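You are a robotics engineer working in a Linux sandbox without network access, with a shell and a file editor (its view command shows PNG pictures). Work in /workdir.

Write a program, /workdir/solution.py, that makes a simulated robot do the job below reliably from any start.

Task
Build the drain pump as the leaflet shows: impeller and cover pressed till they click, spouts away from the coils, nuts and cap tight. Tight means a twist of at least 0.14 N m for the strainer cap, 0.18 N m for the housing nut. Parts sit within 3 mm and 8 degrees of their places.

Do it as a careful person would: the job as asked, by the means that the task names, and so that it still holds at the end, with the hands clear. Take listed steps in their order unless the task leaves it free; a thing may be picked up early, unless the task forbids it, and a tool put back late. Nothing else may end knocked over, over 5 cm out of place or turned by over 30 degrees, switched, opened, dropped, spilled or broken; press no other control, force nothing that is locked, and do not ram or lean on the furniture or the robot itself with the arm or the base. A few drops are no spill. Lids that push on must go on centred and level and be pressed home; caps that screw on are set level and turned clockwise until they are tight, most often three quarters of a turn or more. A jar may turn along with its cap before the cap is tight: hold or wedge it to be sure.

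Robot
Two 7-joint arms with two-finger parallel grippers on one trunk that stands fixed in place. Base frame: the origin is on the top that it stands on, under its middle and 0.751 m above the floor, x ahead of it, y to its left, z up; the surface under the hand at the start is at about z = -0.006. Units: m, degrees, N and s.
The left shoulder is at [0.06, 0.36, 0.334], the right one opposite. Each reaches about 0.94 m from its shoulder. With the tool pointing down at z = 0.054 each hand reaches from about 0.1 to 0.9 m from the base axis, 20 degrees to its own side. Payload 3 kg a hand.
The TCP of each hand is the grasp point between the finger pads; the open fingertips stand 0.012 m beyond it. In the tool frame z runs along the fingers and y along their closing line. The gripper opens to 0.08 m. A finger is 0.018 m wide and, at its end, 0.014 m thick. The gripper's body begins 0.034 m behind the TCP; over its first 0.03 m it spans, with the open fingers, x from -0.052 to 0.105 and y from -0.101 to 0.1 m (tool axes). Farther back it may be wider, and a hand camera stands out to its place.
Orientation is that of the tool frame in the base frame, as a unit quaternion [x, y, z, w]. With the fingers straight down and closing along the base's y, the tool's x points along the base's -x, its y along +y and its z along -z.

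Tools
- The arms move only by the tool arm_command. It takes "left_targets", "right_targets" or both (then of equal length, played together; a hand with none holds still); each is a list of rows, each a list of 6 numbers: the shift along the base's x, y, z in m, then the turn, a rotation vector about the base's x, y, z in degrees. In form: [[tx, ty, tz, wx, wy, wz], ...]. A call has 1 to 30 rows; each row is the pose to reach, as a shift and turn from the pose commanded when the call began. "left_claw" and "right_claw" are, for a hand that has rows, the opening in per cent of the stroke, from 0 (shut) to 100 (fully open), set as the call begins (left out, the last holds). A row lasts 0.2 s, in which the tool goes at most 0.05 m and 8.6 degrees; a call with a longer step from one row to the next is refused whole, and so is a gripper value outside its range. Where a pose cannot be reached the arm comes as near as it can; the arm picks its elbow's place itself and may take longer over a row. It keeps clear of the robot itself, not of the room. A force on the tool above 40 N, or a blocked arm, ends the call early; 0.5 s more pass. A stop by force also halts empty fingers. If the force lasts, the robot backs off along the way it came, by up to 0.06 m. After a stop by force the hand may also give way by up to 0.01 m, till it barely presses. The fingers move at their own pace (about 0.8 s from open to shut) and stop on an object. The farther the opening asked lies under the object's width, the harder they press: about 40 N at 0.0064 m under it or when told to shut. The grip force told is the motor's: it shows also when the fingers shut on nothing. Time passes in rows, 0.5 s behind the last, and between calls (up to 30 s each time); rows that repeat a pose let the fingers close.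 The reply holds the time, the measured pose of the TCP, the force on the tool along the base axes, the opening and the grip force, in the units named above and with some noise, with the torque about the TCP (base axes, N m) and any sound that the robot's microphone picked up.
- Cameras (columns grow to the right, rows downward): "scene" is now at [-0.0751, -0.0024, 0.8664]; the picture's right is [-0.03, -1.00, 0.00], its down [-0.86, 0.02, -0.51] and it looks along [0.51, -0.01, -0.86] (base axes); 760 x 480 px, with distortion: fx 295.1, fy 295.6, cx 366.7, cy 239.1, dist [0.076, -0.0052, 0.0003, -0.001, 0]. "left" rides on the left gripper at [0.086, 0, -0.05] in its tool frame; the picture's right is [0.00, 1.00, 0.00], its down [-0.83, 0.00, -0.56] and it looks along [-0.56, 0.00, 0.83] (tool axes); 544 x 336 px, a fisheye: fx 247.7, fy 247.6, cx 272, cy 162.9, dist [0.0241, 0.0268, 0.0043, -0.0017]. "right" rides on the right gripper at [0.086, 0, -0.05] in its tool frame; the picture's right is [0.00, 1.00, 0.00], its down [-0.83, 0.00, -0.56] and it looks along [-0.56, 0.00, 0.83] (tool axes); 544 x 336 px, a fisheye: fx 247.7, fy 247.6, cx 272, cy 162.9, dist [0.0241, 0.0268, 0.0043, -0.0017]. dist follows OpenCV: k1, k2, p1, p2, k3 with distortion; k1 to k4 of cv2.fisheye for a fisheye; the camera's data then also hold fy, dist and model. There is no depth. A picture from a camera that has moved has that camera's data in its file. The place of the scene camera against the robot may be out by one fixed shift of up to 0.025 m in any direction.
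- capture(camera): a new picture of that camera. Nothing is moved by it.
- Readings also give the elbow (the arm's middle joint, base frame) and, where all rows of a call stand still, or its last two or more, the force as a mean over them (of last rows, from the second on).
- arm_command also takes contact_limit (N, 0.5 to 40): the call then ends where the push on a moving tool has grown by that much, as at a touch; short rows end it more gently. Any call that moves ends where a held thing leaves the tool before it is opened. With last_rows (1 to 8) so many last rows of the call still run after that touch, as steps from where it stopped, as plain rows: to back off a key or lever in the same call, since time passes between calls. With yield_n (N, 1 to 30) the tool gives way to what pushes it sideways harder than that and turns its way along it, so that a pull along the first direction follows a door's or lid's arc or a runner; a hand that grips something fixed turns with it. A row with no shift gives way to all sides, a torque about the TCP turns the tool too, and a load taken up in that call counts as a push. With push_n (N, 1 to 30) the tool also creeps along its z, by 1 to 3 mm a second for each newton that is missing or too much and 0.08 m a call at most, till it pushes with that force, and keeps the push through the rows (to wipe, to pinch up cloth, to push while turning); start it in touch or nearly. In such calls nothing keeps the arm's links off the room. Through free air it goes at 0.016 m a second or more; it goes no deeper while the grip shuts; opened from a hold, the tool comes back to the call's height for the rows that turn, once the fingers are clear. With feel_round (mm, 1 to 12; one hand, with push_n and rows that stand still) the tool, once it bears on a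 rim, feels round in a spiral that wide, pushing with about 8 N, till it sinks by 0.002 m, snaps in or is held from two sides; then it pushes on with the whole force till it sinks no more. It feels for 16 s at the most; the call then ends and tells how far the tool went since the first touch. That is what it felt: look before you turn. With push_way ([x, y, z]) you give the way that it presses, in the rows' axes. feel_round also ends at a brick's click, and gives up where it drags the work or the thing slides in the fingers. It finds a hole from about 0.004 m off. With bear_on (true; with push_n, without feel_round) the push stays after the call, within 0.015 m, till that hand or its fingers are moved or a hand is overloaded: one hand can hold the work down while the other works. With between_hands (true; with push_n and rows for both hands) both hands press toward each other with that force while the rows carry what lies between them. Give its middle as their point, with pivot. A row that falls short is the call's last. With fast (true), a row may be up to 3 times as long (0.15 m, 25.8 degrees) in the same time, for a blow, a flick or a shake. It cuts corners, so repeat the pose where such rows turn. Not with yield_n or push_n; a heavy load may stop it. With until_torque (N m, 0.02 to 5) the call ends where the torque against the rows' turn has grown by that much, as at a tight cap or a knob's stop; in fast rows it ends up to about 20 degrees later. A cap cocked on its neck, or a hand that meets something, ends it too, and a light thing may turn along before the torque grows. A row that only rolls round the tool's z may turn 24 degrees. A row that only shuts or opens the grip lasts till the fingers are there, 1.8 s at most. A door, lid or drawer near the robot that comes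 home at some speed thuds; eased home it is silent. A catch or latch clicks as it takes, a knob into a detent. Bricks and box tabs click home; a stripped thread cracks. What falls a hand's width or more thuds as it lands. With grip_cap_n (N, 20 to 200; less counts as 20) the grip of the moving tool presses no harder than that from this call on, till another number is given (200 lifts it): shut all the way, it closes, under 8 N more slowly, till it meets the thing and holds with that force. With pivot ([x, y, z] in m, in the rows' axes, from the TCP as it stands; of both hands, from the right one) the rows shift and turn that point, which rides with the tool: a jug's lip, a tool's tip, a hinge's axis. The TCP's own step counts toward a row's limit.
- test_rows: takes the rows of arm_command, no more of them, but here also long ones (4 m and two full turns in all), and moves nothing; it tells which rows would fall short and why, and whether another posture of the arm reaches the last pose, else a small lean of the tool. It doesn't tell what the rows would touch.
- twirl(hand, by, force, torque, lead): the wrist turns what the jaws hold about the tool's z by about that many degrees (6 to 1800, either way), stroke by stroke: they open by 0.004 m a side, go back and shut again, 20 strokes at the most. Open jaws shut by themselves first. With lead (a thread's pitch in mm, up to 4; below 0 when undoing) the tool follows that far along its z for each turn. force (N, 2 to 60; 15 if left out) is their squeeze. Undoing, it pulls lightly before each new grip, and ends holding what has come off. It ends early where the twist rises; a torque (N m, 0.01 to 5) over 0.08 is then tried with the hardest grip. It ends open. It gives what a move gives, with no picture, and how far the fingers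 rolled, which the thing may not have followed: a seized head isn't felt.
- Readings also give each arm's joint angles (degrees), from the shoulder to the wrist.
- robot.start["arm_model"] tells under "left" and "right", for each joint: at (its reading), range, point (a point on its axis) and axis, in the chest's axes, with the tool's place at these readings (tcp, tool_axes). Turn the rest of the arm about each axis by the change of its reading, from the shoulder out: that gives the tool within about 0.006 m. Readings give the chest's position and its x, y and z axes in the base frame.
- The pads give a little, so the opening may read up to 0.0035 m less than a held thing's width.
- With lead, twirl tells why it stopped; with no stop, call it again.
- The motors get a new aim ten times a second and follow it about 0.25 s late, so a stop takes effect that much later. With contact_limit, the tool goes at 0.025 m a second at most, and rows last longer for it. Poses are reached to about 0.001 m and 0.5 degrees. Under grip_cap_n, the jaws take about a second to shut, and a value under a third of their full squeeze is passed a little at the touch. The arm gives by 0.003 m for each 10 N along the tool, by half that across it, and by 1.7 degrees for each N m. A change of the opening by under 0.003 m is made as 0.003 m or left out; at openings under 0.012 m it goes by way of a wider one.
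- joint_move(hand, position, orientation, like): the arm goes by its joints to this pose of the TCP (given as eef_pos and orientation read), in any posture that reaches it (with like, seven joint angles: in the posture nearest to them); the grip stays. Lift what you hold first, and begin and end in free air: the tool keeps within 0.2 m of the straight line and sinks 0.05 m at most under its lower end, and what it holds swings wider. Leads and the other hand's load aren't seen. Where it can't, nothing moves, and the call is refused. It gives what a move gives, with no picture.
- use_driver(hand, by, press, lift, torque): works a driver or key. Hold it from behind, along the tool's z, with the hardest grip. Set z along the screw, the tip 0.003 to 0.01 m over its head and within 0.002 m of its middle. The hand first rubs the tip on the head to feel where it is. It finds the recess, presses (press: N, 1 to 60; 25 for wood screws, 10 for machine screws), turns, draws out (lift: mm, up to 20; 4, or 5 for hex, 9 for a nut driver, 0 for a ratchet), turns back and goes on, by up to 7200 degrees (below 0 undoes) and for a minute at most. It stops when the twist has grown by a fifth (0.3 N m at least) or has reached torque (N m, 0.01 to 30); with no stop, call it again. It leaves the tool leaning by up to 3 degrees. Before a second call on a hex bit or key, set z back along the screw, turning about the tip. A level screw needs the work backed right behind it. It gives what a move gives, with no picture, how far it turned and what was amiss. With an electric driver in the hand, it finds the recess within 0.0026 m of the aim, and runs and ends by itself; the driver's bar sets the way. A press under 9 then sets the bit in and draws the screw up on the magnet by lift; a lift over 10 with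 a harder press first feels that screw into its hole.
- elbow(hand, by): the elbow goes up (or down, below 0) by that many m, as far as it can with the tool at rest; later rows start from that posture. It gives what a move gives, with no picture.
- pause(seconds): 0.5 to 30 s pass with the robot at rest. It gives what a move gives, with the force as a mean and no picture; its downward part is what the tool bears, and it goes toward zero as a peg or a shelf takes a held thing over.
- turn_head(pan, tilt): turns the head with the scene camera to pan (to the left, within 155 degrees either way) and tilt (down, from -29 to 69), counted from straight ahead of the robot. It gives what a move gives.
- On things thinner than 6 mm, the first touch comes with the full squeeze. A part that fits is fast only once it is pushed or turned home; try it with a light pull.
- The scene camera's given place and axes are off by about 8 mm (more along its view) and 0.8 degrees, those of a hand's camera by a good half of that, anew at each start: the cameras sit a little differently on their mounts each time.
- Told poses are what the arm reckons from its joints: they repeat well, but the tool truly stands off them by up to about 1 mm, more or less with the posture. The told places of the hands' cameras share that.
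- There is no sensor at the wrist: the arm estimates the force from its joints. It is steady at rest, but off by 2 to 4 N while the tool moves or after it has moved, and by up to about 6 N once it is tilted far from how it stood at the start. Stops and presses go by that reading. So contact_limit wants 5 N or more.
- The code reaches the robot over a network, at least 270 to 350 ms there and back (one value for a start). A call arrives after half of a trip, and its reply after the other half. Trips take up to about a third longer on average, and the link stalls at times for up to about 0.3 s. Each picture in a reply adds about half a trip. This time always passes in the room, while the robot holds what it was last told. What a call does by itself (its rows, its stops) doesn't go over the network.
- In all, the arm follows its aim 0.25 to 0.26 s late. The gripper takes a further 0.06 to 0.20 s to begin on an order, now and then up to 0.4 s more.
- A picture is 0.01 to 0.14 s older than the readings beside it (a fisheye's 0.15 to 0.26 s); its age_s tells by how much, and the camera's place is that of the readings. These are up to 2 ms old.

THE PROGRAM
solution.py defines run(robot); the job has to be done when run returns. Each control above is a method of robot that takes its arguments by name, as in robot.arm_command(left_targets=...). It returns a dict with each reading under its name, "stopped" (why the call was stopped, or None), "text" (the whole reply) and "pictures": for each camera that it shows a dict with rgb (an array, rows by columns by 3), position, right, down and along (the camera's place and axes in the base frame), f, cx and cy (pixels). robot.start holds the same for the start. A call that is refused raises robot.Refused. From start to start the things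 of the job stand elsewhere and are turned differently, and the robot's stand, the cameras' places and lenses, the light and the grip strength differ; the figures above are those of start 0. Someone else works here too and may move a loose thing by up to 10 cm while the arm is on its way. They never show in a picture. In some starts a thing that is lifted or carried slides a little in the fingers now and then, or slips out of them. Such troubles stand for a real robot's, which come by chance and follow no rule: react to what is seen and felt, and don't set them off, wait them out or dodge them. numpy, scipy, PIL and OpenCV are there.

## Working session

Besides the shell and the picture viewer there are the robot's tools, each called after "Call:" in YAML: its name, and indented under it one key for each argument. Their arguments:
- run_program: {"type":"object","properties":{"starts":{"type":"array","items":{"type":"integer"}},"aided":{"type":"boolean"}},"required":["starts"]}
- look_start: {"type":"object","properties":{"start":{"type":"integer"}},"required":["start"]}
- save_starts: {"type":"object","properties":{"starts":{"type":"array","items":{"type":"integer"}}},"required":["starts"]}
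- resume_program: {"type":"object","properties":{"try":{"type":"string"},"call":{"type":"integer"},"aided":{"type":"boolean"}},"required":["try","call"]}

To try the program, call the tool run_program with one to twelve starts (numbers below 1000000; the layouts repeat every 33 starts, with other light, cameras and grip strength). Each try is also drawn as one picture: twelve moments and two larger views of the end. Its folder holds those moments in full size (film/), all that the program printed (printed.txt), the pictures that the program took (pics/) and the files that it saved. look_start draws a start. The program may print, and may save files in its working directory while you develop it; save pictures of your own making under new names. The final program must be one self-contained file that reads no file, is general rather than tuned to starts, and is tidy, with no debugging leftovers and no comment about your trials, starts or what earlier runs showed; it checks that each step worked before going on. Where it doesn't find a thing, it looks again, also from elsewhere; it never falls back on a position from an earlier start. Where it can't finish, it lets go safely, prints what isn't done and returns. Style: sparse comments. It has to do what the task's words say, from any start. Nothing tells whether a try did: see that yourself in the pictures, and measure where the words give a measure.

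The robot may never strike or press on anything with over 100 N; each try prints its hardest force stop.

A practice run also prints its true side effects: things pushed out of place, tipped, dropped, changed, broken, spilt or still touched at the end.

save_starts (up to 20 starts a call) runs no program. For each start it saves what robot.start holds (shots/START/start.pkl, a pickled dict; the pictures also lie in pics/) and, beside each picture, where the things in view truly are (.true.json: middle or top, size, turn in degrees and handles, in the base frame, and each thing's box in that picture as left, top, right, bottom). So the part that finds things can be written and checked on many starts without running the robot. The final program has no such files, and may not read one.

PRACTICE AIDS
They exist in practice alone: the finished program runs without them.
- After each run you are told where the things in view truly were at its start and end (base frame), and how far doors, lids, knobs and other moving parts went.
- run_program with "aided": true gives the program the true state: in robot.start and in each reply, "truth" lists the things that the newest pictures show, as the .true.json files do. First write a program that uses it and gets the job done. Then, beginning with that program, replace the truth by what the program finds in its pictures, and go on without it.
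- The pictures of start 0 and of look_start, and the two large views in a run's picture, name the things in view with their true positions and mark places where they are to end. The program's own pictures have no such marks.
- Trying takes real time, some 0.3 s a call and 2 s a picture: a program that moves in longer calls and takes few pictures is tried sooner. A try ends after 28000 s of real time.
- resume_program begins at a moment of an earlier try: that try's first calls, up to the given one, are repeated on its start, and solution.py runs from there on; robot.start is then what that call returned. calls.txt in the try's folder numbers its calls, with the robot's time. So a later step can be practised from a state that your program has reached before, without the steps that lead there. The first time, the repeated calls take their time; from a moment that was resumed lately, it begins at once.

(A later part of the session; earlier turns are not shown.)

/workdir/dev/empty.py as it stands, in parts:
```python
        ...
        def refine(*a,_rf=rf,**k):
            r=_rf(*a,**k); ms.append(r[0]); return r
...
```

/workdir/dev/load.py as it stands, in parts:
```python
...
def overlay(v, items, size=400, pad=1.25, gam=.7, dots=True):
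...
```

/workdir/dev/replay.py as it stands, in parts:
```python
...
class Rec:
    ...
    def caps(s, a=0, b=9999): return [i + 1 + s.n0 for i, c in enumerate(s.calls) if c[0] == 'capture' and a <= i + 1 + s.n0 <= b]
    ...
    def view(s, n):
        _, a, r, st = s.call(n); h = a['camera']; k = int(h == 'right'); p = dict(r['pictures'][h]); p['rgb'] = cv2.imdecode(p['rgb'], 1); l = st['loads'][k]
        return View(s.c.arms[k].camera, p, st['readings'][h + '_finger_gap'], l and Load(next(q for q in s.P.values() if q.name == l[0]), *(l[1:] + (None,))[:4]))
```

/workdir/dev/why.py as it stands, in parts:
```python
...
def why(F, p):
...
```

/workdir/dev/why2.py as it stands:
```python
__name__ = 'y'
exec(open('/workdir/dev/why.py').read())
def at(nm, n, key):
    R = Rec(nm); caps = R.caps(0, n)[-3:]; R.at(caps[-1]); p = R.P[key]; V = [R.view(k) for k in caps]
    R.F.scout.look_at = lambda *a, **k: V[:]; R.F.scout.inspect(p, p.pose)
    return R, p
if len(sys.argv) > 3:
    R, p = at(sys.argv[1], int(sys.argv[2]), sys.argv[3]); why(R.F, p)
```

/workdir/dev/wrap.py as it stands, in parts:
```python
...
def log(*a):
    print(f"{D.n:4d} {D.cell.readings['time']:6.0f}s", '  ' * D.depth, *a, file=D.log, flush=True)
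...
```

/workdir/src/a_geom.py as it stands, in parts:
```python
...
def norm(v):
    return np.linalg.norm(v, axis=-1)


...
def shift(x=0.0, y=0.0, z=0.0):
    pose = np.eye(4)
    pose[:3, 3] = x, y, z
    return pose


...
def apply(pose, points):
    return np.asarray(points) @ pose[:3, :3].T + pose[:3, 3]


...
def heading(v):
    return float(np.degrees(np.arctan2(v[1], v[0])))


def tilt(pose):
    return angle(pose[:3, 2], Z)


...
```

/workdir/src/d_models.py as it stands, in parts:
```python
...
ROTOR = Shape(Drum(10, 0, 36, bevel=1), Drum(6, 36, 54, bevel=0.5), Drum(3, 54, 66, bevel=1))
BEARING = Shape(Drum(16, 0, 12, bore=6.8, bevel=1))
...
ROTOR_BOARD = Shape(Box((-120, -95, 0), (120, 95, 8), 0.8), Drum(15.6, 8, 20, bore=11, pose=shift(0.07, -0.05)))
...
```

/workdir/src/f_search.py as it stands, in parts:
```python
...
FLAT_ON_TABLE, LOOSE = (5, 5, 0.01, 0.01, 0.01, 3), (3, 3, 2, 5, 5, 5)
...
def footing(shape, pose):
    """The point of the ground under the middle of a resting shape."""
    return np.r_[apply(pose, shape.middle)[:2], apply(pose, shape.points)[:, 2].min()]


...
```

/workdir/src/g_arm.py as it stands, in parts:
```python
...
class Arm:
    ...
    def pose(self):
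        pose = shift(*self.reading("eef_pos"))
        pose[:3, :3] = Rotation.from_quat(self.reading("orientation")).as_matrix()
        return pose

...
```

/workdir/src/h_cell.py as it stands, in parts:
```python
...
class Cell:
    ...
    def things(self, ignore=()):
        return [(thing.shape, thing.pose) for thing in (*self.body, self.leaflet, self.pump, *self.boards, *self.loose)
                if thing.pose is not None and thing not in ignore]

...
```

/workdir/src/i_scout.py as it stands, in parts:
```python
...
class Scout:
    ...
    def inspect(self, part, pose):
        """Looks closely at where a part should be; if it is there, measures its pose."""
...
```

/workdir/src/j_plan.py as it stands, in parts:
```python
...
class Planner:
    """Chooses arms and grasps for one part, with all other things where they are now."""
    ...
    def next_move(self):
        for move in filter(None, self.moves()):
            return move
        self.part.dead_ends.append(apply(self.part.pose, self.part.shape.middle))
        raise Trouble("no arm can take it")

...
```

View /tmp/o.png

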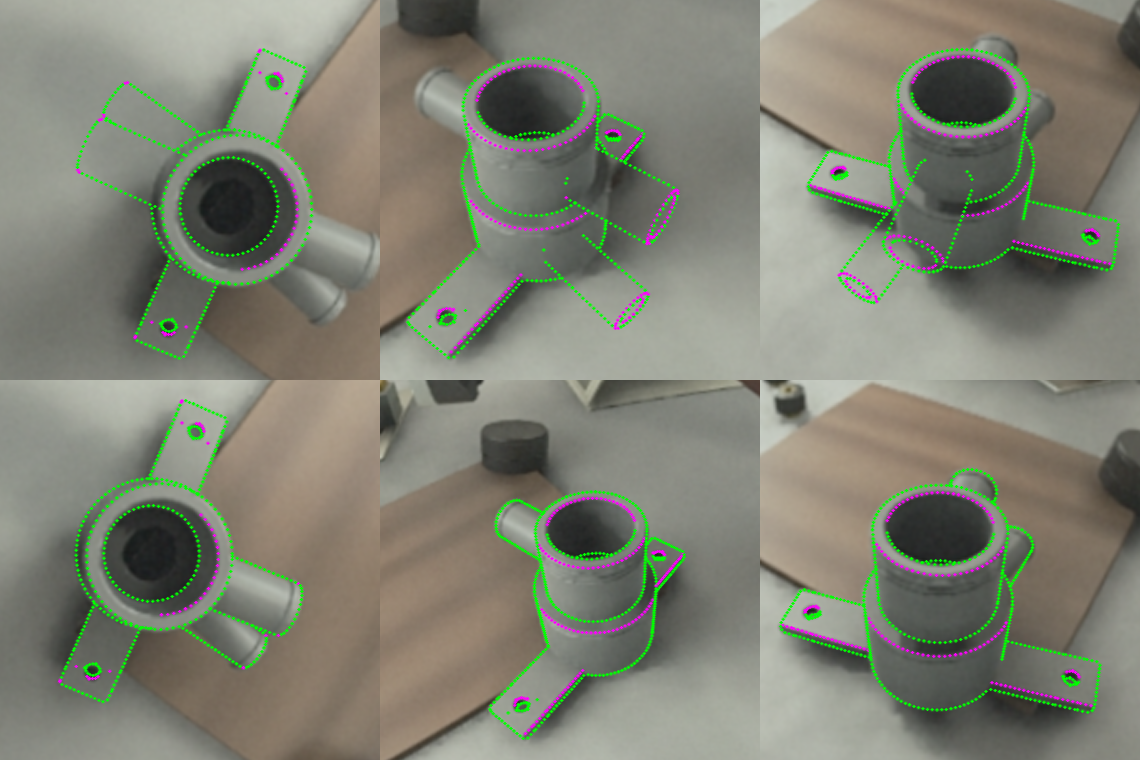

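```bash
cd /workdir && grep "inspect ->\|next_move\|take" runs/041_start176/log.txt | cut -c1-150 | head -36; sed -n '/explore ->/,/install/p' runs/041_start176/log.txt | cut -c1-120; grep "inspect ->\|next_move\|take" runs/033_start110/log.txt | cut -c1-150 | head -10
```

```text
  92    196s    inspect -> True err [ 250.86 -508.13   -6.41] tilt 90.1/90 yaw 32.8/74.0 [23]
  92    196s    next_move TROUBLE no arm can take it
  99    225s    inspect -> True err [ 244.91 -519.39   19.36] tilt 0.0/90 yaw 0.0/74.0 [21]
  99    225s    next_move TROUBLE no arm can take it
 105    271s    inspect -> True err [ 245.21 -520.21   26.65] tilt 0.0/90 yaw 0.0/74.0 [35]
 105    271s    next_move TROUBLE no arm can take it
 111    311s    inspect -> False  [24]
 163    429s    inspect -> True err [-0.69 -0.28 -1.54] tilt 91.3/90 yaw -10.3/74.0 [39]
 163    429s    next_move TROUBLE no arm can take it
 178    465s    inspect -> True err [-1.06  0.15 -2.16] tilt 91.5/90 yaw -10.9/74.0 [26]
 178    465s    next_move TROUBLE no arm can take it
 193    500s    inspect -> False  [27]
 212    543s    inspect -> False  [18]
 218    555s    inspect -> False  [11]
 227    567s    inspect -> False  [12]
 271    667s    inspect -> False  [27]
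 279    688s    inspect -> True err [ 242.91 -548.63   22.37] tilt 0.0/90 yaw 0.0/74.0 [18]
 279    688s    next_move TROUBLE no arm can take it
 285    727s    inspect -> True err [ 234.6  -563.31   14.04] tilt 78.1/90 yaw 123.3/74.0 [27]
 285    727s    next_move TROUBLE no arm can take it
 291    753s    inspect -> False  [19]
 313    818s    inspect -> False  [27]
 319    830s    inspect -> True err [ 340.46 -403.84   -0.8 ] tilt 90.0/90 yaw -107.8/74.0 [11]
 319    830s    next_move TROUBLE no arm can take it
 326    849s    inspect -> False  [14]
 338    884s    inspect -> False  [14]
 347    907s    inspect -> False  [18]
 353    920s    inspect -> False  [13]
 359    933s    inspect -> False  [11]
 401   1028s    inspect -> False  [25]
 407   1035s    inspect -> True err [28.93 -5.73 -5.32] tilt 104.1/90 yaw 169.1/74.0 [8]
 407   1035s    next_move TROUBLE no arm can take it
 413   1050s    inspect -> False  [13]
 428   1087s    inspect -> False  [17]
 435   1097s    inspect -> False  [10]
 444   1111s    inspect -> False  [12]
  82    152s  explore -> 
      rotor err [ 260.77 -508.64   -0.92] tilt 88.8/90 yaw -143.5/74.0
      bearing err [-0.12  0.32  1.52] tilt 2.4/0 yaw 0.0/-15.0
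      impeller err [ 0.07 -0.36  1.04] tilt 0.3/0 yaw 52.4/171.0
      seal err [-0.2  -0.55  1.9 ] tilt 17.4/16 yaw -6.2/172.0
      housing err [-0.39  0.32  2.3 ] tilt 0.2/0 yaw -143.7/-144.0
      first housing nut err [-1.13  0.09 -2.44] tilt 10.4/0 yaw 9.3/11.0
      second housing nut err [ 0.1  -0.58  0.75] tilt 2.7/0 yaw 0.0/-3.0
      strainer err [-1.12  0.98  1.56] tilt 19.7/20 yaw 3.1/-70.0
      strainer cap err [-0.83  0.57 -2.81] tilt 3.2/0 yaw 0.0/116.0
      terminal cover err [-0.28 -0.59  0.83] tilt 16.8/18 yaw 40.1/39.0 [576]
  82    152s  install ======== rotor
  87    180s    inspect -> True err [29.34 -6.31 -4.39] tilt 105.6/90 yaw 167.5/73.0 [25]
  87    180s    next_move TROUBLE no arm can take it
  93    216s    inspect -> True err [30.46 -5.81 -2.75] tilt 103.7/90 yaw 169.8/73.0 [23]
  93    216s    next_move TROUBLE no arm can take it
  99    251s    inspect -> True err [ 1.7  -0.16  1.62] tilt 91.8/90 yaw -9.3/73.0 [20]
  99    251s    next_move -> right cost 8.1 lean 121 STAGED [118]
  99    251s    take 
 108    302s      refine take 0.56
 111    307s      refine take 0.32
 111    307s    take TROUBLE the fingers did not close on it properly
```

```bash
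cd /workdir && sed -n '/======== bearing/,$p' runs/041_start177/log.txt | grep -v "refine recog" | cut -c1-210 | head -75
```

```text
 108    213s  install ======== bearing
 114    224s      recognise -> bearing 3 0.72 err [-0.87 -0.41 -0.83] tilt 0.2/0 yaw -0.0/-52.0 [1]
 114    224s    inspect -> True err [-0.87 -0.41 -0.83] tilt 0.0/0 yaw 0.0/-52.0 [9]
 114    224s    next_move -> right cost 2.5 lean 6 direct [13]
 114    224s    take 
 115    230s      . r 1 [0. 0. 0. 0. 0. 0.] {'right_claw': 57.5} at [  56.6 -746.5  293.9] F [0.0, -2.5, -0.9] Tz 0.11 gap 0.046 0.1 
 122    249s      refine take 0.67
 123    252s      . r 10 [  0.55   0.03 -45.     0.    -0.    -0.  ] {'contact_limit': 8} at [367.6 199.3  23.4] F [0.0, -1.1, 0.8] Tz 0.03 gap 0.046 0.1 
 124    254s      . r 1 [0. 0. 0. 0. 0. 0.] {'right_claw': 0.0} at [367.6 199.2  23.5] F [-0.1, -1.0, 0.8] Tz 0.06 gap 0.0309 39.2 
 125    254s      see_load -> 0.63 err [-1.26 -0.94  1.14] tilt 0.4/0 yaw 0.1/-52.0 [0]
 126    256s      . r 5 [-0.55 -0.03 45.   -0.    0.    0.  ] {} at [367.6 199.5  68.4] F [0.2, -1.2, -1.1] Tz -0.07 gap 0.0309 39.0 
 126    256s    take -> err [-0.22 -0.14 -0.93] tilt 0.1/0 yaw 0.2/-52.0 [20]
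 126    256s    insert 
 126    256s      hover 
 127    258s        . joint_move stopped (right hand): the held thing left the tool; the commanded pose is now the measured one
 127    258s      hover TROUBLE the arm did not arrive: stopped (right hand): the held thing left the tool; the commanded pose is now the measured one
 127    258s    insert TROUBLE the arm did not arrive: stopped (right hand): the held thing left the tool; the commanded pose is now the measured one
 127    258s    recover 
 128    259s      . r 1 [0. 0. 0. 0. 0. 0.] {'right_claw': 11.3} at [ 28.2  -38.79 129.53] F [-0.3, -1.3, 0.1] Tz 0.02 gap 0.0099 0.1 
 134    268s      recognise -> bearing 3 0.37 err [ -1.61 -12.89 -35.69] tilt 10.9/0 yaw 0.0/-48.0 [2]
 134    268s    inspect -> False  [10]
 140    279s    recognise -> bearing 2 0.51 err [-135.82  189.56  -46.1 ] tilt 10.5/0 yaw -0.8/-48.0 [0]
 140    279s    recognise -> bearing 2 0.66 err [ 37.98 164.88 -32.58] tilt 1.4/0 yaw 10.5/-48.0 [0]
 146    290s      recognise -> bearing 3 0.49 err [ 37.77 163.94 -33.43] tilt 0.8/0 yaw -6.0/-48.0 [1]
 146    290s    inspect -> True err [ 37.77 163.94 -33.43] tilt 0.0/0 yaw 0.0/-48.0 [9]
 146    290s    next_move -> right cost 2.6 lean 6 direct [16]
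 146    290s    take 
 147    298s      . r 1 [0. 0. 0. 0. 0. 0.] {'right_claw': 57.5} at [381.9 225.6 115. ] F [-0.4, -0.9, -1.0] Tz 0.02 gap 0.046 0.1 
 149    301s      refine take 0.45
 150    304s      . r 10 [ -0.25   1.04 -45.     0.    -0.     0.  ] {'contact_limit': 8} at [377.9 229.7  23. ] F [0.7, 0.7, 0.3] Tz 0.13 gap 0.046 0.2 
 151    306s      . r 1 [0. 0. 0. 0. 0. 0.] {'right_claw': 0.0} at [377.9 229.6  23. ] F [0.8, 0.8, -0.2] Tz 0.08 gap 0.0315 39.0 
 152    306s      see_load -> 0.57 err [ 37.09 164.61 -31.65] tilt 1.5/0 yaw 0.0/-48.0 [0]
 153    308s      . r 5 [ 0.25 -1.04 45.   -0.    0.   -0.  ] {} at [377.9 228.   67.1] F [-1.8, 1.0, -3.7] Tz 0.09 gap 0.0315 39.2 
 153    308s    take -> err [ 37.99 163.11  10.67] tilt 0.1/0 yaw -0.0/-48.0 [13]
 153    308s    insert 
 153    308s      hover 
 155    311s          see_load -> 0.56 err [-25.68 -57.97  79.4 ] tilt 2.6/0 yaw 17.2/-48.0 [0]
 155    311s          see_load -> 0.54 err [-25.45 -57.18  78.73] tilt 2.3/0 yaw 17.2/-48.0 [0]
 155    311s          see_load -> 0.56 err [-25.69 -57.99  79.43] tilt 2.6/0 yaw 17.2/-48.0 [0]
 155    311s          see_load -> 0.35 err [-25.88 -58.48  78.82] tilt 8.5/0 yaw 16.9/-48.0 [0]
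 155    311s          see_load -> 0.56 err [-25.97 -59.07  80.57] tilt 5.5/0 yaw 17.1/-48.0 [0]
 155    311s        check_load -> err [-25.12 -57.84  77.52] tilt 4.2/0 yaw 17.1/-48.0 [2]
 155    311s          refine follow_pump 0.33
 155    311s        follow_pump -> 1 pump err [-0.45  0.34 -0.02 -0.49] [1]
 156    316s        . joint_move None heard: thud
 161    323s        find_pump -> True pump err [-3.41  0.24 -0.99 -0.61] [9]
 165    331s          refine follow_pump 0.52
 165    331s        follow_pump -> 2 pump err [ 0.23 -0.77 -0.02 -0.44] [1]
 167    336s          see_load -> 0.55 err [-24.92 -58.06  79.35] tilt 3.0/0 yaw 17.4/-48.0 [0]
 167    336s          see_load -> 0.42 err [-24.43 -56.52  77.1 ] tilt 6.9/0 yaw 17.3/-48.0 [0]
 167    336s          see_load -> 0.44 err [-25.15 -59.71  79.29] tilt 1.7/0 yaw 17.4/-48.0 [0]
 167    336s          see_load -> 0.35 err [-25.04 -58.35  78.49] tilt 8.1/0 yaw 17.2/-48.0 [0]
 167    336s          see_load -> 0.53 err [-25.28 -59.85  80.88] tilt 5.8/0 yaw 17.4/-48.0 [0]
 167    336s        check_load -> err [-24.37 -57.94  77.47] tilt 4.5/0 yaw 17.4/-48.0 [2]
 167    336s          refine follow_pump 0.34
 167    336s        follow_pump -> 1 pump err [ 0.23 -0.77 -0.02 -0.44] [0]
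 173    348s        find_pump -> False pump err [ 0.23 -0.77 -0.02 -0.44] [47]
 173    348s        survey 0
 189    387s          . joint_move None heard: thud
 191    390s          . joint_move None heard: thud, thud, thud
 209    416s        find_pump -> True pump err [-0.12 -0.62 -1.34 -0.23] [10]
 213    425s          refine follow_pump 0.67
 213    425s        follow_pump -> 2 pump err [-0.43  0.26 -0.02 -0.48] [2]
 220    443s          see_load -> 0.35 err [-26.37 -57.95  80.13] tilt 2.6/0 yaw -12.4/-48.0 [0]
 220    443s          see_load -> 0.39 err [-29.23 -60.48  82.71] tilt 0.8/0 yaw -12.4/-48.0 [0]
 220    443s          see_load -> 0.34 err [-26.34 -57.92  80.11] tilt 2.7/0 yaw -12.4/-48.0 [0]
 220    443s          see_load -> 0.34 err [-25.78 -57.34  78.9 ] tilt 10.0/0 yaw -12.8/-48.0 [0]
 220    443s          see_load -> 0.42 err [-27.08 -58.57  78.39] tilt 9.3/0 yaw -12.6/-48.0 [0]
 220    443s        check_load -> err [-25.45 -57.8   77.95] tilt 0.1/0 yaw -12.4/-48.0 [2]
 220    443s          refine follow_pump 0.33
 220    443s        follow_pump -> 1 pump err [-0.43  0.26 -0.02 -0.48] [1]
 226    456s        find_pump -> True pump err [-2.23  0.75 -1.16 -0.76] [11]
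 230    464s          refine follow_pump 0.57
 230    464s        follow_pump -> 2 pump err [-0.69 -0.39 -0.02 -0.56] [1]
 232    469s          see_load -> 0.30 err [-26.1  -58.31  80.33] tilt 0.5/0 yaw 2.8/-48.0 [0]
```

```bash
cd /workdir && cat > /tmp/a.py <<'E'
import sys; sys.argv=sys.argv[:1]
exec(open('/workdir/dev/why2.py').read())
rows=[]
for n in (163,193,407):
    R=Rec('041_176'); caps=R.caps(0,n)[-3:]; R.at(caps[-1]); p=R.P['rotor']; V=[R.view(k) for k in caps]
    if n==163:
        R.F.scout.look_at=lambda *a,**k: V[:]; R.F.scout.inspect(p,p.pose); T=p.pose; why(R.F,p); print('table',R.c.table,footing(ROTOR,T), [(b.shape is ROTOR_BOARD,b.pose[:3,3]) for b in R.c.boards])
        p.pose=shift(z=R.c.table-footing(ROTOR,T)[2])@T; why(R.F,p)
        s=R.P['strainer']; sp=s.pose; s.pose=None; why(R.F,p); s.pose=sp
    print(n,refine(V,ROTOR,T,LOOSE,R.c.things([p]))[0])
    rows.append(np.hstack([overlay(v,[(ROTOR,T)],330,2.2) for v in V]))
cv2.imwrite('/tmp/o.png',np.vstack(rows)[...,::-1])
R=Rec('041_177').at(146); print([(b.shape is ROTOR_BOARD,b.pose[:3,3],heading(b.pose[:3,0]),apply(b.pose,[.07,-.05,0])) for b in R.c.boards])
E
python3 /tmp/a.py
```

```text
rotor [211.77 304.83   2.23] axis [-0.98  0.18 -0.02] near: [('T', 22), ('T', -2), ('T', 1), ('Prainer', 39)]
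   left {'table': 119, 'hand': 211} []
   right {'table': 119, 'hand': 211} []
table -0.007188292627949097 [ 0.18  0.31 -0.01] [(True, array([ 0.34,  0.36, -0.01])), (False, array([ 0.32, -0.14, -0.01]))]
rotor [211.77 304.83   3.34] axis [-0.98  0.18 -0.02] near: [('T', 22), ('T', -1), ('T', 1), ('Prainer', 39)]
   left {'table': 114, 'hand': 216} []
   right {'table': 114, 'hand': 216} []
rotor [211.77 304.83   3.34] axis [-0.98  0.18 -0.02] near: [('T', 22), ('T', -1), ('T', 1)]
   left {'table': 114, 'hand': 216} []
   right {'table': 114, 'hand': 216} []
163 0.5840003547219159
193 0.6052360524616593
407 0.6869049634495686
[(True, array([ 0.31,  0.29, -0.  ]), -6.6763566492485005, array([ 0.38,  0.23, -0.  ])), (False, array([ 0.26, -0.22, -0.  ]), -18.156141524491204, array([ 0.31, -0.29, -0.  ]))]
```

View /tmp/o.png

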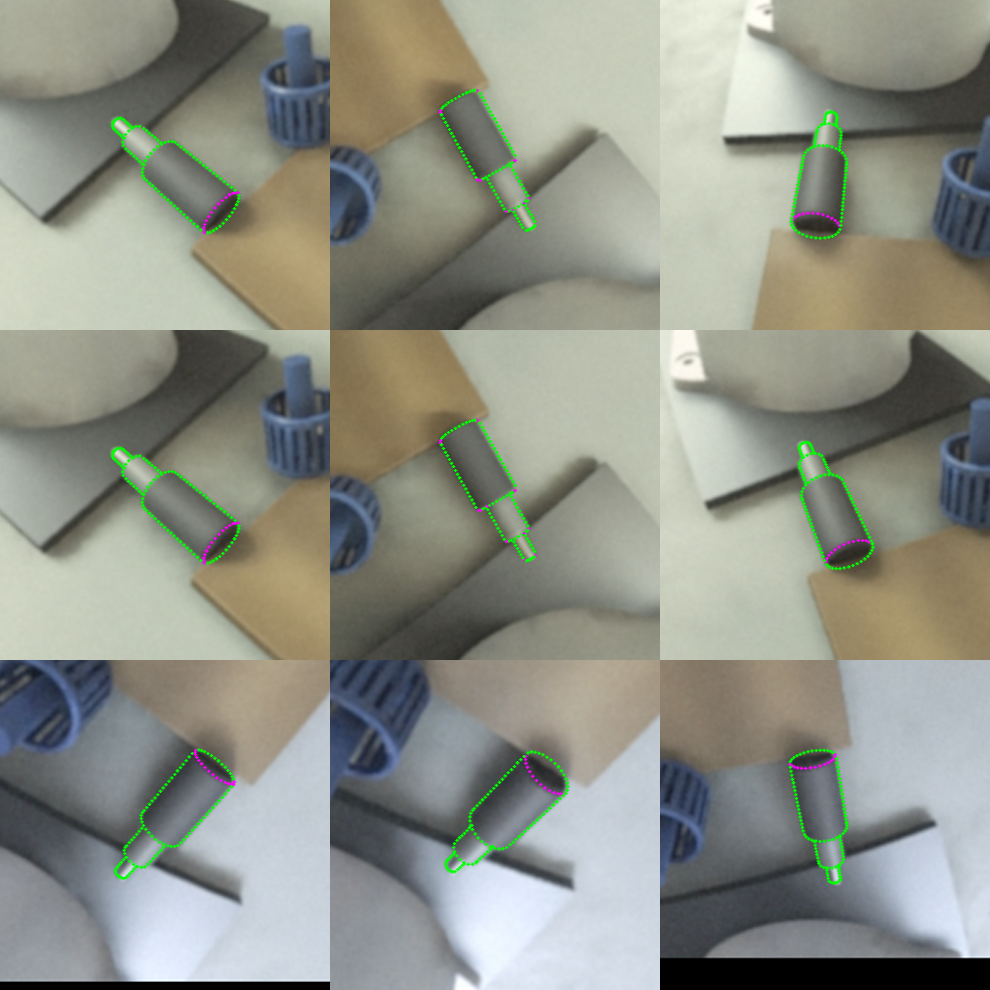

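```bash
cd /workdir && cat > dev/insp.py <<'E'
import re,glob,collections,numpy as np,pickle
T=collections.defaultdict(list); Fa=collections.defaultdict(list); A=[]
for f in sorted(glob.glob('/workdir/runs/03[237]_start*/log.txt')+glob.glob('/workdir/runs/04*_start*/log.txt')):
    nm=f.split('/')[-2].replace('start',''); prev=''
    for l in open(f):
        m=re.search(r'recognise -> (.*) (\d) (\S+) err \[(.*?)\]',prev)
        if 'inspect ->' in l and m and not (nm=='041_177' and int(l.split()[0])>150):
            e=np.linalg.norm(np.array(m.group(4).split(),float)); k=m.group(1).split()[-1]
            (T if e<8 else Fa)[k].append(float(m.group(3))); A.append((nm,int(l.split()[0]),m.group(1),float(m.group(3)),e))
        prev=l
pickle.dump(A,open('/tmp/insp.pkl','wb'))
if __name__=='__main__':
  for k in T: print(k,len(T[k]),'true low',sorted(T[k])[:9],'| false',len(Fa[k]),sorted(Fa[k])[::-1][:22])
E
python3 dev/insp.py; cat > /tmp/a.py <<'E'
import sys; sys.argv=sys.argv[:1]
exec(open('/workdir/dev/why2.py').read())
R,p=at('041_176',163,'rotor'); s=R.P['strainer']
for k in range(2):
    t=time.time()
    try:
        k,g=Planner(R.F.scout,p).next_move(); print(k.arm.side,k.cost,k.width,tilt(p.pose@k.grasp),g and g[0].pose[:3,3],time.time()-t)
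    except Trouble as e: print(e,time.time()-t)
    s.pose=None
R=Rec('041_177').at(140); b=shift(.34,.065,.039)
V=[R.view(k) for k in R.caps(129,140)]
cv2.imwrite('/tmp/o.png',np.vstack([np.hstack([overlay(v,[(BEARING,b)],330,3.5) for v in V[i:i+3]]) for i in (0,3)])[...,::-1])
E
python3 /tmp/a.py
```

```text
rotor 136 true low [0.49, 0.5, 0.53, 0.54, 0.56, 0.56, 0.56, 0.57, 0.57] | false 119 [0.8, 0.79, 0.73, 0.72, 0.72, 0.71, 0.69, 0.69, 0.68, 0.64, 0.63, 0.62, 0.61, 0.61, 0.61, 0.61, 0.59, 0.59, 0.59, 0.58, 0.57, 0.56]
bearing 65 true low [0.6, 0.65, 0.65, 0.65, 0.66, 0.67, 0.68, 0.68, 0.69] | false 7 [0.49, 0.37, 0.2, 0.13, 0.13, 0.1, 0.08]
impeller 58 true low [0.63, 0.63, 0.65, 0.65, 0.66, 0.66, 0.66, 0.66, 0.67] | false 2 [0.32, 0.17]
seal 63 true low [0.63, 0.7, 0.71, 0.71, 0.72, 0.72, 0.73, 0.73, 0.74] | false 51 [0.63, 0.58, 0.57, 0.56, 0.55, 0.5, 0.43, 0.4, 0.39, 0.38, 0.36, 0.34, 0.34, 0.34, 0.34, 0.34, 0.34, 0.33, 0.32, 0.32, 0.32, 0.31]
housing 55 true low [0.48, 0.49, 0.58, 0.6, 0.6, 0.63, 0.63, 0.64, 0.64] | false 3 [0.56, 0.43, 0.32]
nut 144 true low [0.27, 0.58, 0.6, 0.63, 0.63, 0.63, 0.64, 0.65, 0.65] | false 10 [0.43, 0.32, 0.25, 0.21, 0.2, 0.16, 0.1, 0.09, 0.06, 0.03]
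strainer 53 true low [0.66, 0.66, 0.67, 0.68, 0.68, 0.69, 0.69, 0.69, 0.69] | false 47 [0.64, 0.61, 0.6, 0.56, 0.53, 0.49, 0.44, 0.43, 0.43, 0.39, 0.33, 0.33, 0.31, 0.28, 0.28, 0.27, 0.27, 0.27, 0.27, 0.26, 0.26, 0.25]
cap 57 true low [0.52, 0.59, 0.6, 0.6, 0.64, 0.65, 0.65, 0.66, 0.66] | false 3 [0.21, 0.17, 0.16]
no arm can take it 9.765137910842896
no arm can take it 8.83652377128601
```

View /tmp/o.png

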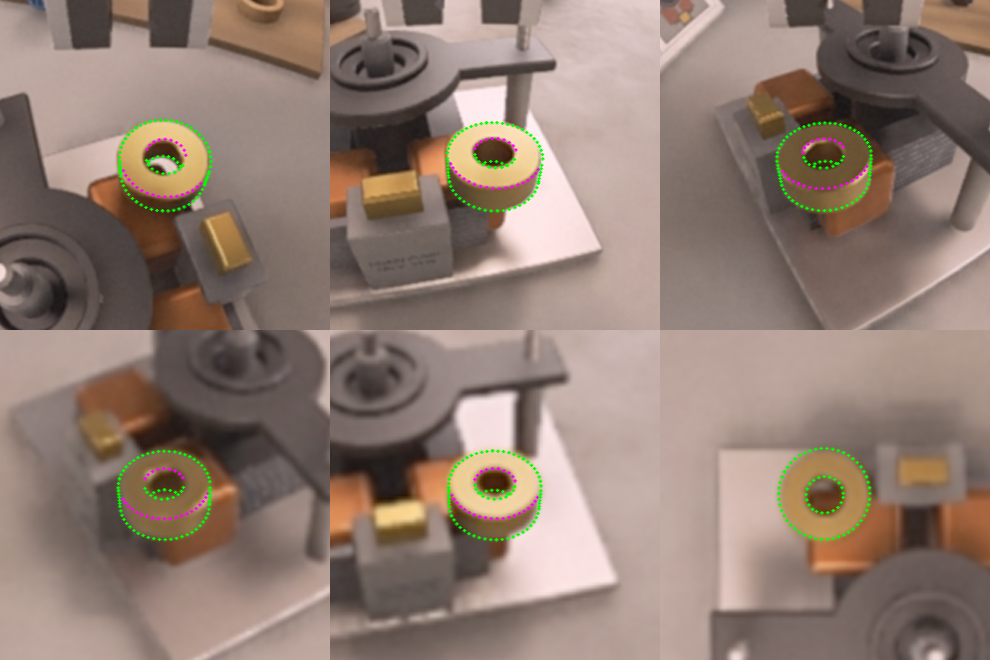

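```bash
cd /workdir && wc -l src/*.py && cat src/a_geom.py src/h_cell.py
```

```text
    98 src/a_geom.py
    96 src/b_kin.py
   157 src/c_shapes.py
    69 src/d_models.py
   211 src/e_vision.py
   141 src/f_search.py
   375 src/g_arm.py
   165 src/h_cell.py
   228 src/i_scout.py
   199 src/j_plan.py
   313 src/k_fit.py
  2052 total
"""Builds the drain pump of the leaflet: rotor, bearing, impeller, seal, housing, nuts, strainer, cap, cover.

Poses are 4 x 4 matrices in the base frame. Lengths are in metres unless marked MM, angles in degrees.
"""
import contextlib
import copy
import dataclasses
import functools
import itertools

import cv2
import numpy as np
from scipy import ndimage
from scipy.spatial.distance import cdist
from scipy.spatial.transform import Rotation

MM = 0.001
X, Y, Z = np.eye(3)


# ---------------------------------------------------------------- geometry

def norm(v):
    return np.linalg.norm(v, axis=-1)


def unit(v):
    v = np.asarray(v, float)
    return v / (norm(v)[..., None] + 1e-12)


def shift(x=0.0, y=0.0, z=0.0):
    pose = np.eye(4)
    pose[:3, 3] = x, y, z
    return pose


def turn(axis, degrees=1.0):
    pose = np.eye(4)
    pose[:3, :3] = cv2.Rodrigues(np.radians(np.asarray(axis, float) * degrees))[0]
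    return pose


def inverse(pose):
    back = np.eye(4)
    back[:3, :3] = pose[:3, :3].T
    back[:3, 3] = -pose[:3, 3] @ pose[:3, :3]
    return back


def apply(pose, points):
    return np.asarray(points) @ pose[:3, :3].T + pose[:3, 3]


def placed(pose, position):
    pose = pose.copy()
    pose[:3, 3] = position
    return pose


def difference(a, b):
    """Shift and rotation vector, in base axes, that take pose a to pose b."""
    return np.r_[b[:3, 3] - a[:3, 3], Rotation.from_matrix(b[:3, :3] @ a[:3, :3].T).as_rotvec(degrees=True)]


def stepped(pose, step):
    return placed(turn(step[3:]) @ pose, pose[:3, 3] + step[:3])


def angle(a, b):
    return float(np.degrees(np.arccos(np.clip(unit(a) @ unit(b), -1, 1))))


def swing(a, b):
    """The shortest turn from direction a to direction b."""
    axis = np.cross(a, b)
    if norm(axis) < 1e-9:
        axis = np.cross(a, X if abs(a[0]) < 0.9 else Y)
    return turn(unit(axis), angle(a, b))


def heading(v):
    return float(np.degrees(np.arctan2(v[1], v[0])))


def tilt(pose):
    return angle(pose[:3, 2], Z)


def wrap(degrees, period=360.0):
    return (degrees + period / 2) % period - period / 2


def hand_pose(yaw, lean=0.0):
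    """The tool pointing down; a lean raises its camera side."""
    return turn(Z, yaw) @ turn(Y, 180 + lean)


# ---------------------------------------------------------------- the work cell

@dataclasses.dataclass(eq=False)
class Thing:
    shape: Shape
    pose: np.ndarray = None


@dataclasses.dataclass(eq=False)
class Part:
    """A part of the pump, with its measures in mm."""

    name: str
    shape: Shape
    tone: tuple
    radius: float
    grips: list           # yaw of the hand, width between the pads, offset from the axis
    tips: tuple           # how far up the part the fingertips end, coming from above and from below
    entry: float          # height of its foot on the motor: where it first meets the pump,
    release: float        # where the fingers let go of it,
    home: float           # and where it ends
    places: tuple = ((0, 0),)
    snug: float = 1.9     # how high its rim may seem to stand for it to be left alone,
    slack: float = 2.4    # and for it to count as home
    sunk: float = 6       # how far under its home it may seem to be
    showing: Shape = None  # what shows of it on the pump, if not all,
    evident: float = 0.45  # and the share of those edges that proves it to be there
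    period: int = 0       # the turn after which it looks the same; 0 if it is round
    keyed: bool = False
    by_eye: bool = False  # whether the camera tells its pose in the fingers better than the grasp does
    topples: bool = True
    rights: float = 20    # the tilt from which it falls back on its foot
    push_gap: float = 0   # opening of the fingers that press on its top
    clicks: bool = False
    twist: float = 0
    pitch: float = 0
    pose: np.ndarray = None
    place: tuple = (0, 0)
    dead_ends: list = dataclasses.field(default_factory=list)

    def attitudes(self):
        """Groups of the ways in which the part may rest, the commonest first."""
        spins = range(0, self.period or 1, 10)
        yield [turn(Z, spin) for spin in spins]
        if self.topples:
            yield from ([turn(Z, a) @ turn(Y, 90) @ turn(Z, spin) for a in range(0, 360, 12)] for spin in spins[::9])
            yield [turn(Z, spin) @ turn(Y, 180) for spin in spins]

    def grasps(self, pose):
        """Ways to take the part at a pose: cost, tool pose on the part, and width."""
        lying, found = abs(pose[2, 2]) < 0.6, []
        for (yaw, width, offset), lean in itertools.product(self.grips, range(-174, 181, 6)):
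            hand = hand_pose(yaw, lean)
            _, sideways, down = pose[2, :3] @ hand[:3, :3]
            if down > -0.55 or abs(sideways) > 0.45:
                continue
            depth = PAD_TIP * abs(hand[2, 2]) + PAD_HALF * abs(hand[2, 0])
            hand = shift(z=(self.tips[0] + depth if abs(lean) <= 90 else self.tips[1] - depth) * MM) @ hand
            if offset:  # a ring that is held by its wall centres itself on the fingertips
                hand = shift(*-PAD_TIP * MM * hand[:2, 2]) @ hand @ shift(y=offset * MM)
            across = turn(Z, yaw)[:3, 0]
            cost = (min(abs(lean), 180 - abs(lean)) / (10 if offset else 28)) ** 2 + 3 * sideways ** 2
            for lift in (0, 3.5, 7) if lying else (0, 2):
                away = (across * np.sign(pose[2, :3] @ across) if lying else Z) * lift * MM
                found.append((cost + lift / (7 if lying else 1), shift(*away) @ hand, width * MM))
        return sorted(found, key=lambda grasp: grasp[0])

    def pinches(self, pose):
        """Like grasps, but wherever the pads meet the part at opposite points: good enough to move it aside."""
        skin, found = apply(pose, self.shape.skin(1.5 * MM)), []
        zero = heading(pose[:3, 2] if abs(pose[2, 2]) < 0.6 else pose[:3, 0])
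        for share, yaw, lean, lift in itertools.product((1, 0.5), range(0, 360, 15), range(-45, 46, 15), (0, 3, 6)):
            hand = placed(hand_pose(zero + yaw, lean), apply(pose, share * self.shape.middle * Z))
            hand[2, 3] = max(hand[2, 3], skin[:, 2].min() + (PAD_TIP + 3) * MM) + lift * MM
            local = apply(inverse(hand), skin)
            local = local[(np.abs(local[:, 0]) < PAD_HALF * MM) & (local[:, 2] < PAD_TIP * MM)]
            if len(local):
                a, b = (local[np.abs(local[:, 1] - end(local[:, 1])) < 0.3 * MM].mean(0) for end in (min, max))
                width, askew = b[1] - a[1], angle(b - a, Y)
                if askew < 17 and 0.01 < width < 0.07 and min(a[2], b[2]) < (PAD_TIP - 3) * MM:
                    grasp = inverse(pose) @ hand @ shift(y=(a[1] + b[1]) / 2)
                    found.append(((lean / 28) ** 2 + askew / 10 + lift / 6 + width / 0.015, grasp, width))
        return sorted(found, key=lambda grasp: grasp[0])

    @property
    def seat(self):
        return shift(*np.r_[self.place, self.home] * MM)

    def seats(self, place, height):
        yaws = range(0, 360, self.period if self.keyed else 15)
        return [shift(*np.r_[place, height] * MM) @ turn(Z, yaw) for yaw in yaws]


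def all_round(width, offsets=(0,)):
    return [(yaw, width, offset) for yaw in range(0, 360, 15) for offset in offsets]


def pump_parts():
    """The parts in the leaflet's order."""
    nuts = [Part(f"{which} housing nut", NUT, (-0.95, 0.15, 0), 12.5, all_round(25), (13, 17), 80, 72, 66,
                 places=((-STUD, 0), (STUD, 0)), rights=14, twist=0.18, pitch=1) for which in ("first", "second")]
    return [
        Part("rotor", ROTOR, (-1, 0, 0.02), 14, all_round(12), (40, 63), 63, 25, 20, rights=4),
        Part("bearing", BEARING, (-0.5, 0.68, -0.12), 16, all_round(32), (4.5, 7.5), 86, 61.5, 60,
             snug=-np.inf, sunk=1.8, topples=False, push_gap=18),
        Part("impeller", IMPELLER, (0.15, 0.02, 0), 20, all_round(35)[::4], (4, 9), 86, 76.5, 74,
             period=60, clicks=True),
        Part("seal", SEAL, (-0.6, 0.7, 0.24), 26, all_round(6, (-23, 23)), (3.5, 5.5), 93, 90.5, 60,
             snug=1, slack=3.7, topples=False),
        Part("housing", HOUSING, (-0.6, 0, 0), 40, [g for g in all_round(48) if abs(g[0] % 180 - 90) < 20], (62, 30),
             80, 60.5, 60, period=360, keyed=True, by_eye=True, push_gap=34),
        *nuts,
        Part("strainer", STRAINER, (-0.95, -0.58, 0.06), 18, all_round(12), (37, 50), 138, 104, 101,
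             snug=4, slack=4.5, showing=STRAINER_STEM),
        Part("strainer cap", CAP, (-0.85, 0.02, 0.02), 28, all_round(56.5), (12, 17), 148, 132, 125.5,
             twist=0.14, pitch=3),
        Part("terminal cover", COVER, (0.08, 0.75, -0.24), 13, [(0, 18, 0), (90, 26, 0), (180, 18, 0), (270, 26, 0)],
             (5, 13), 54, 46, 44, places=((0, TERMINAL),), evident=0.58, period=180, keyed=True, clicks=True)]


class Cell:
    """The robot and what it knows of the things round it."""

    def __init__(self, robot):
        self.robot, self.readings, self.clicked = robot, dict(robot.start), False
        self.arms = [Arm(self, side) for side in ("left", "right")]
        self.table, self.headroom = -0.008, 0.1
        self.caution, self.setbacks = 0.0, 0
        self.pump, self.leaflet, self.boards = Thing(MOTOR), Thing(UNSEEN, np.eye(4)), []
        self.loose, self.fitted = pump_parts(), []
        self.body = [Thing(MAST, np.eye(4))] + [Thing(shape, shift(*arm.chain.shoulder[:2]))
                                                for arm in self.arms for shape in (ARM_FOOT, FOOT_PLATE)]

    def call(self, control, **arguments):
        try:
            reply = getattr(self.robot, control)(**arguments)
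        except self.robot.Refused as refusal:
            raise Trouble(f"{control} was refused: {refusal}") from None
        self.readings.update(reply)
        self.clicked |= any("heard" in line and ("snap" in line or "click" in line)
                            for line in reply["text"].splitlines())
        return reply

    def things(self, ignore=()):
        return [(thing.shape, thing.pose) for thing in (*self.body, self.leaflet, self.pump, *self.boards, *self.loose)
                if thing.pose is not None and thing not in ignore]

    def room(self, points, radii, ignore=()):
        """For each set of balls, its least distance to the table and the things on it."""
        hull = points.min(1), points.max(1)
        gaps = [shape_gap(shape, pose, points, radii, hull) for shape, pose in self.things(ignore)]
        return np.min(gaps + [(points[..., 2] - radii).min(1) - self.table - self.headroom], axis=0)

    def in_view(self, target, eye):
        """Whether nothing but what is at a point itself stands between it and the eye."""
        line = np.linspace(target, eye, 24)
        for shape, pose in self.things():
            points = apply(inverse(pose), line)
            boxed = ((points > shape.low) & (points < shape.high)).all(1)
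            boxed &= norm(line - target) > 0.05 * boxed[0]
            if boxed.any() and shape.distance(points[boxed]).min() < 0:
                return False
        return True
```

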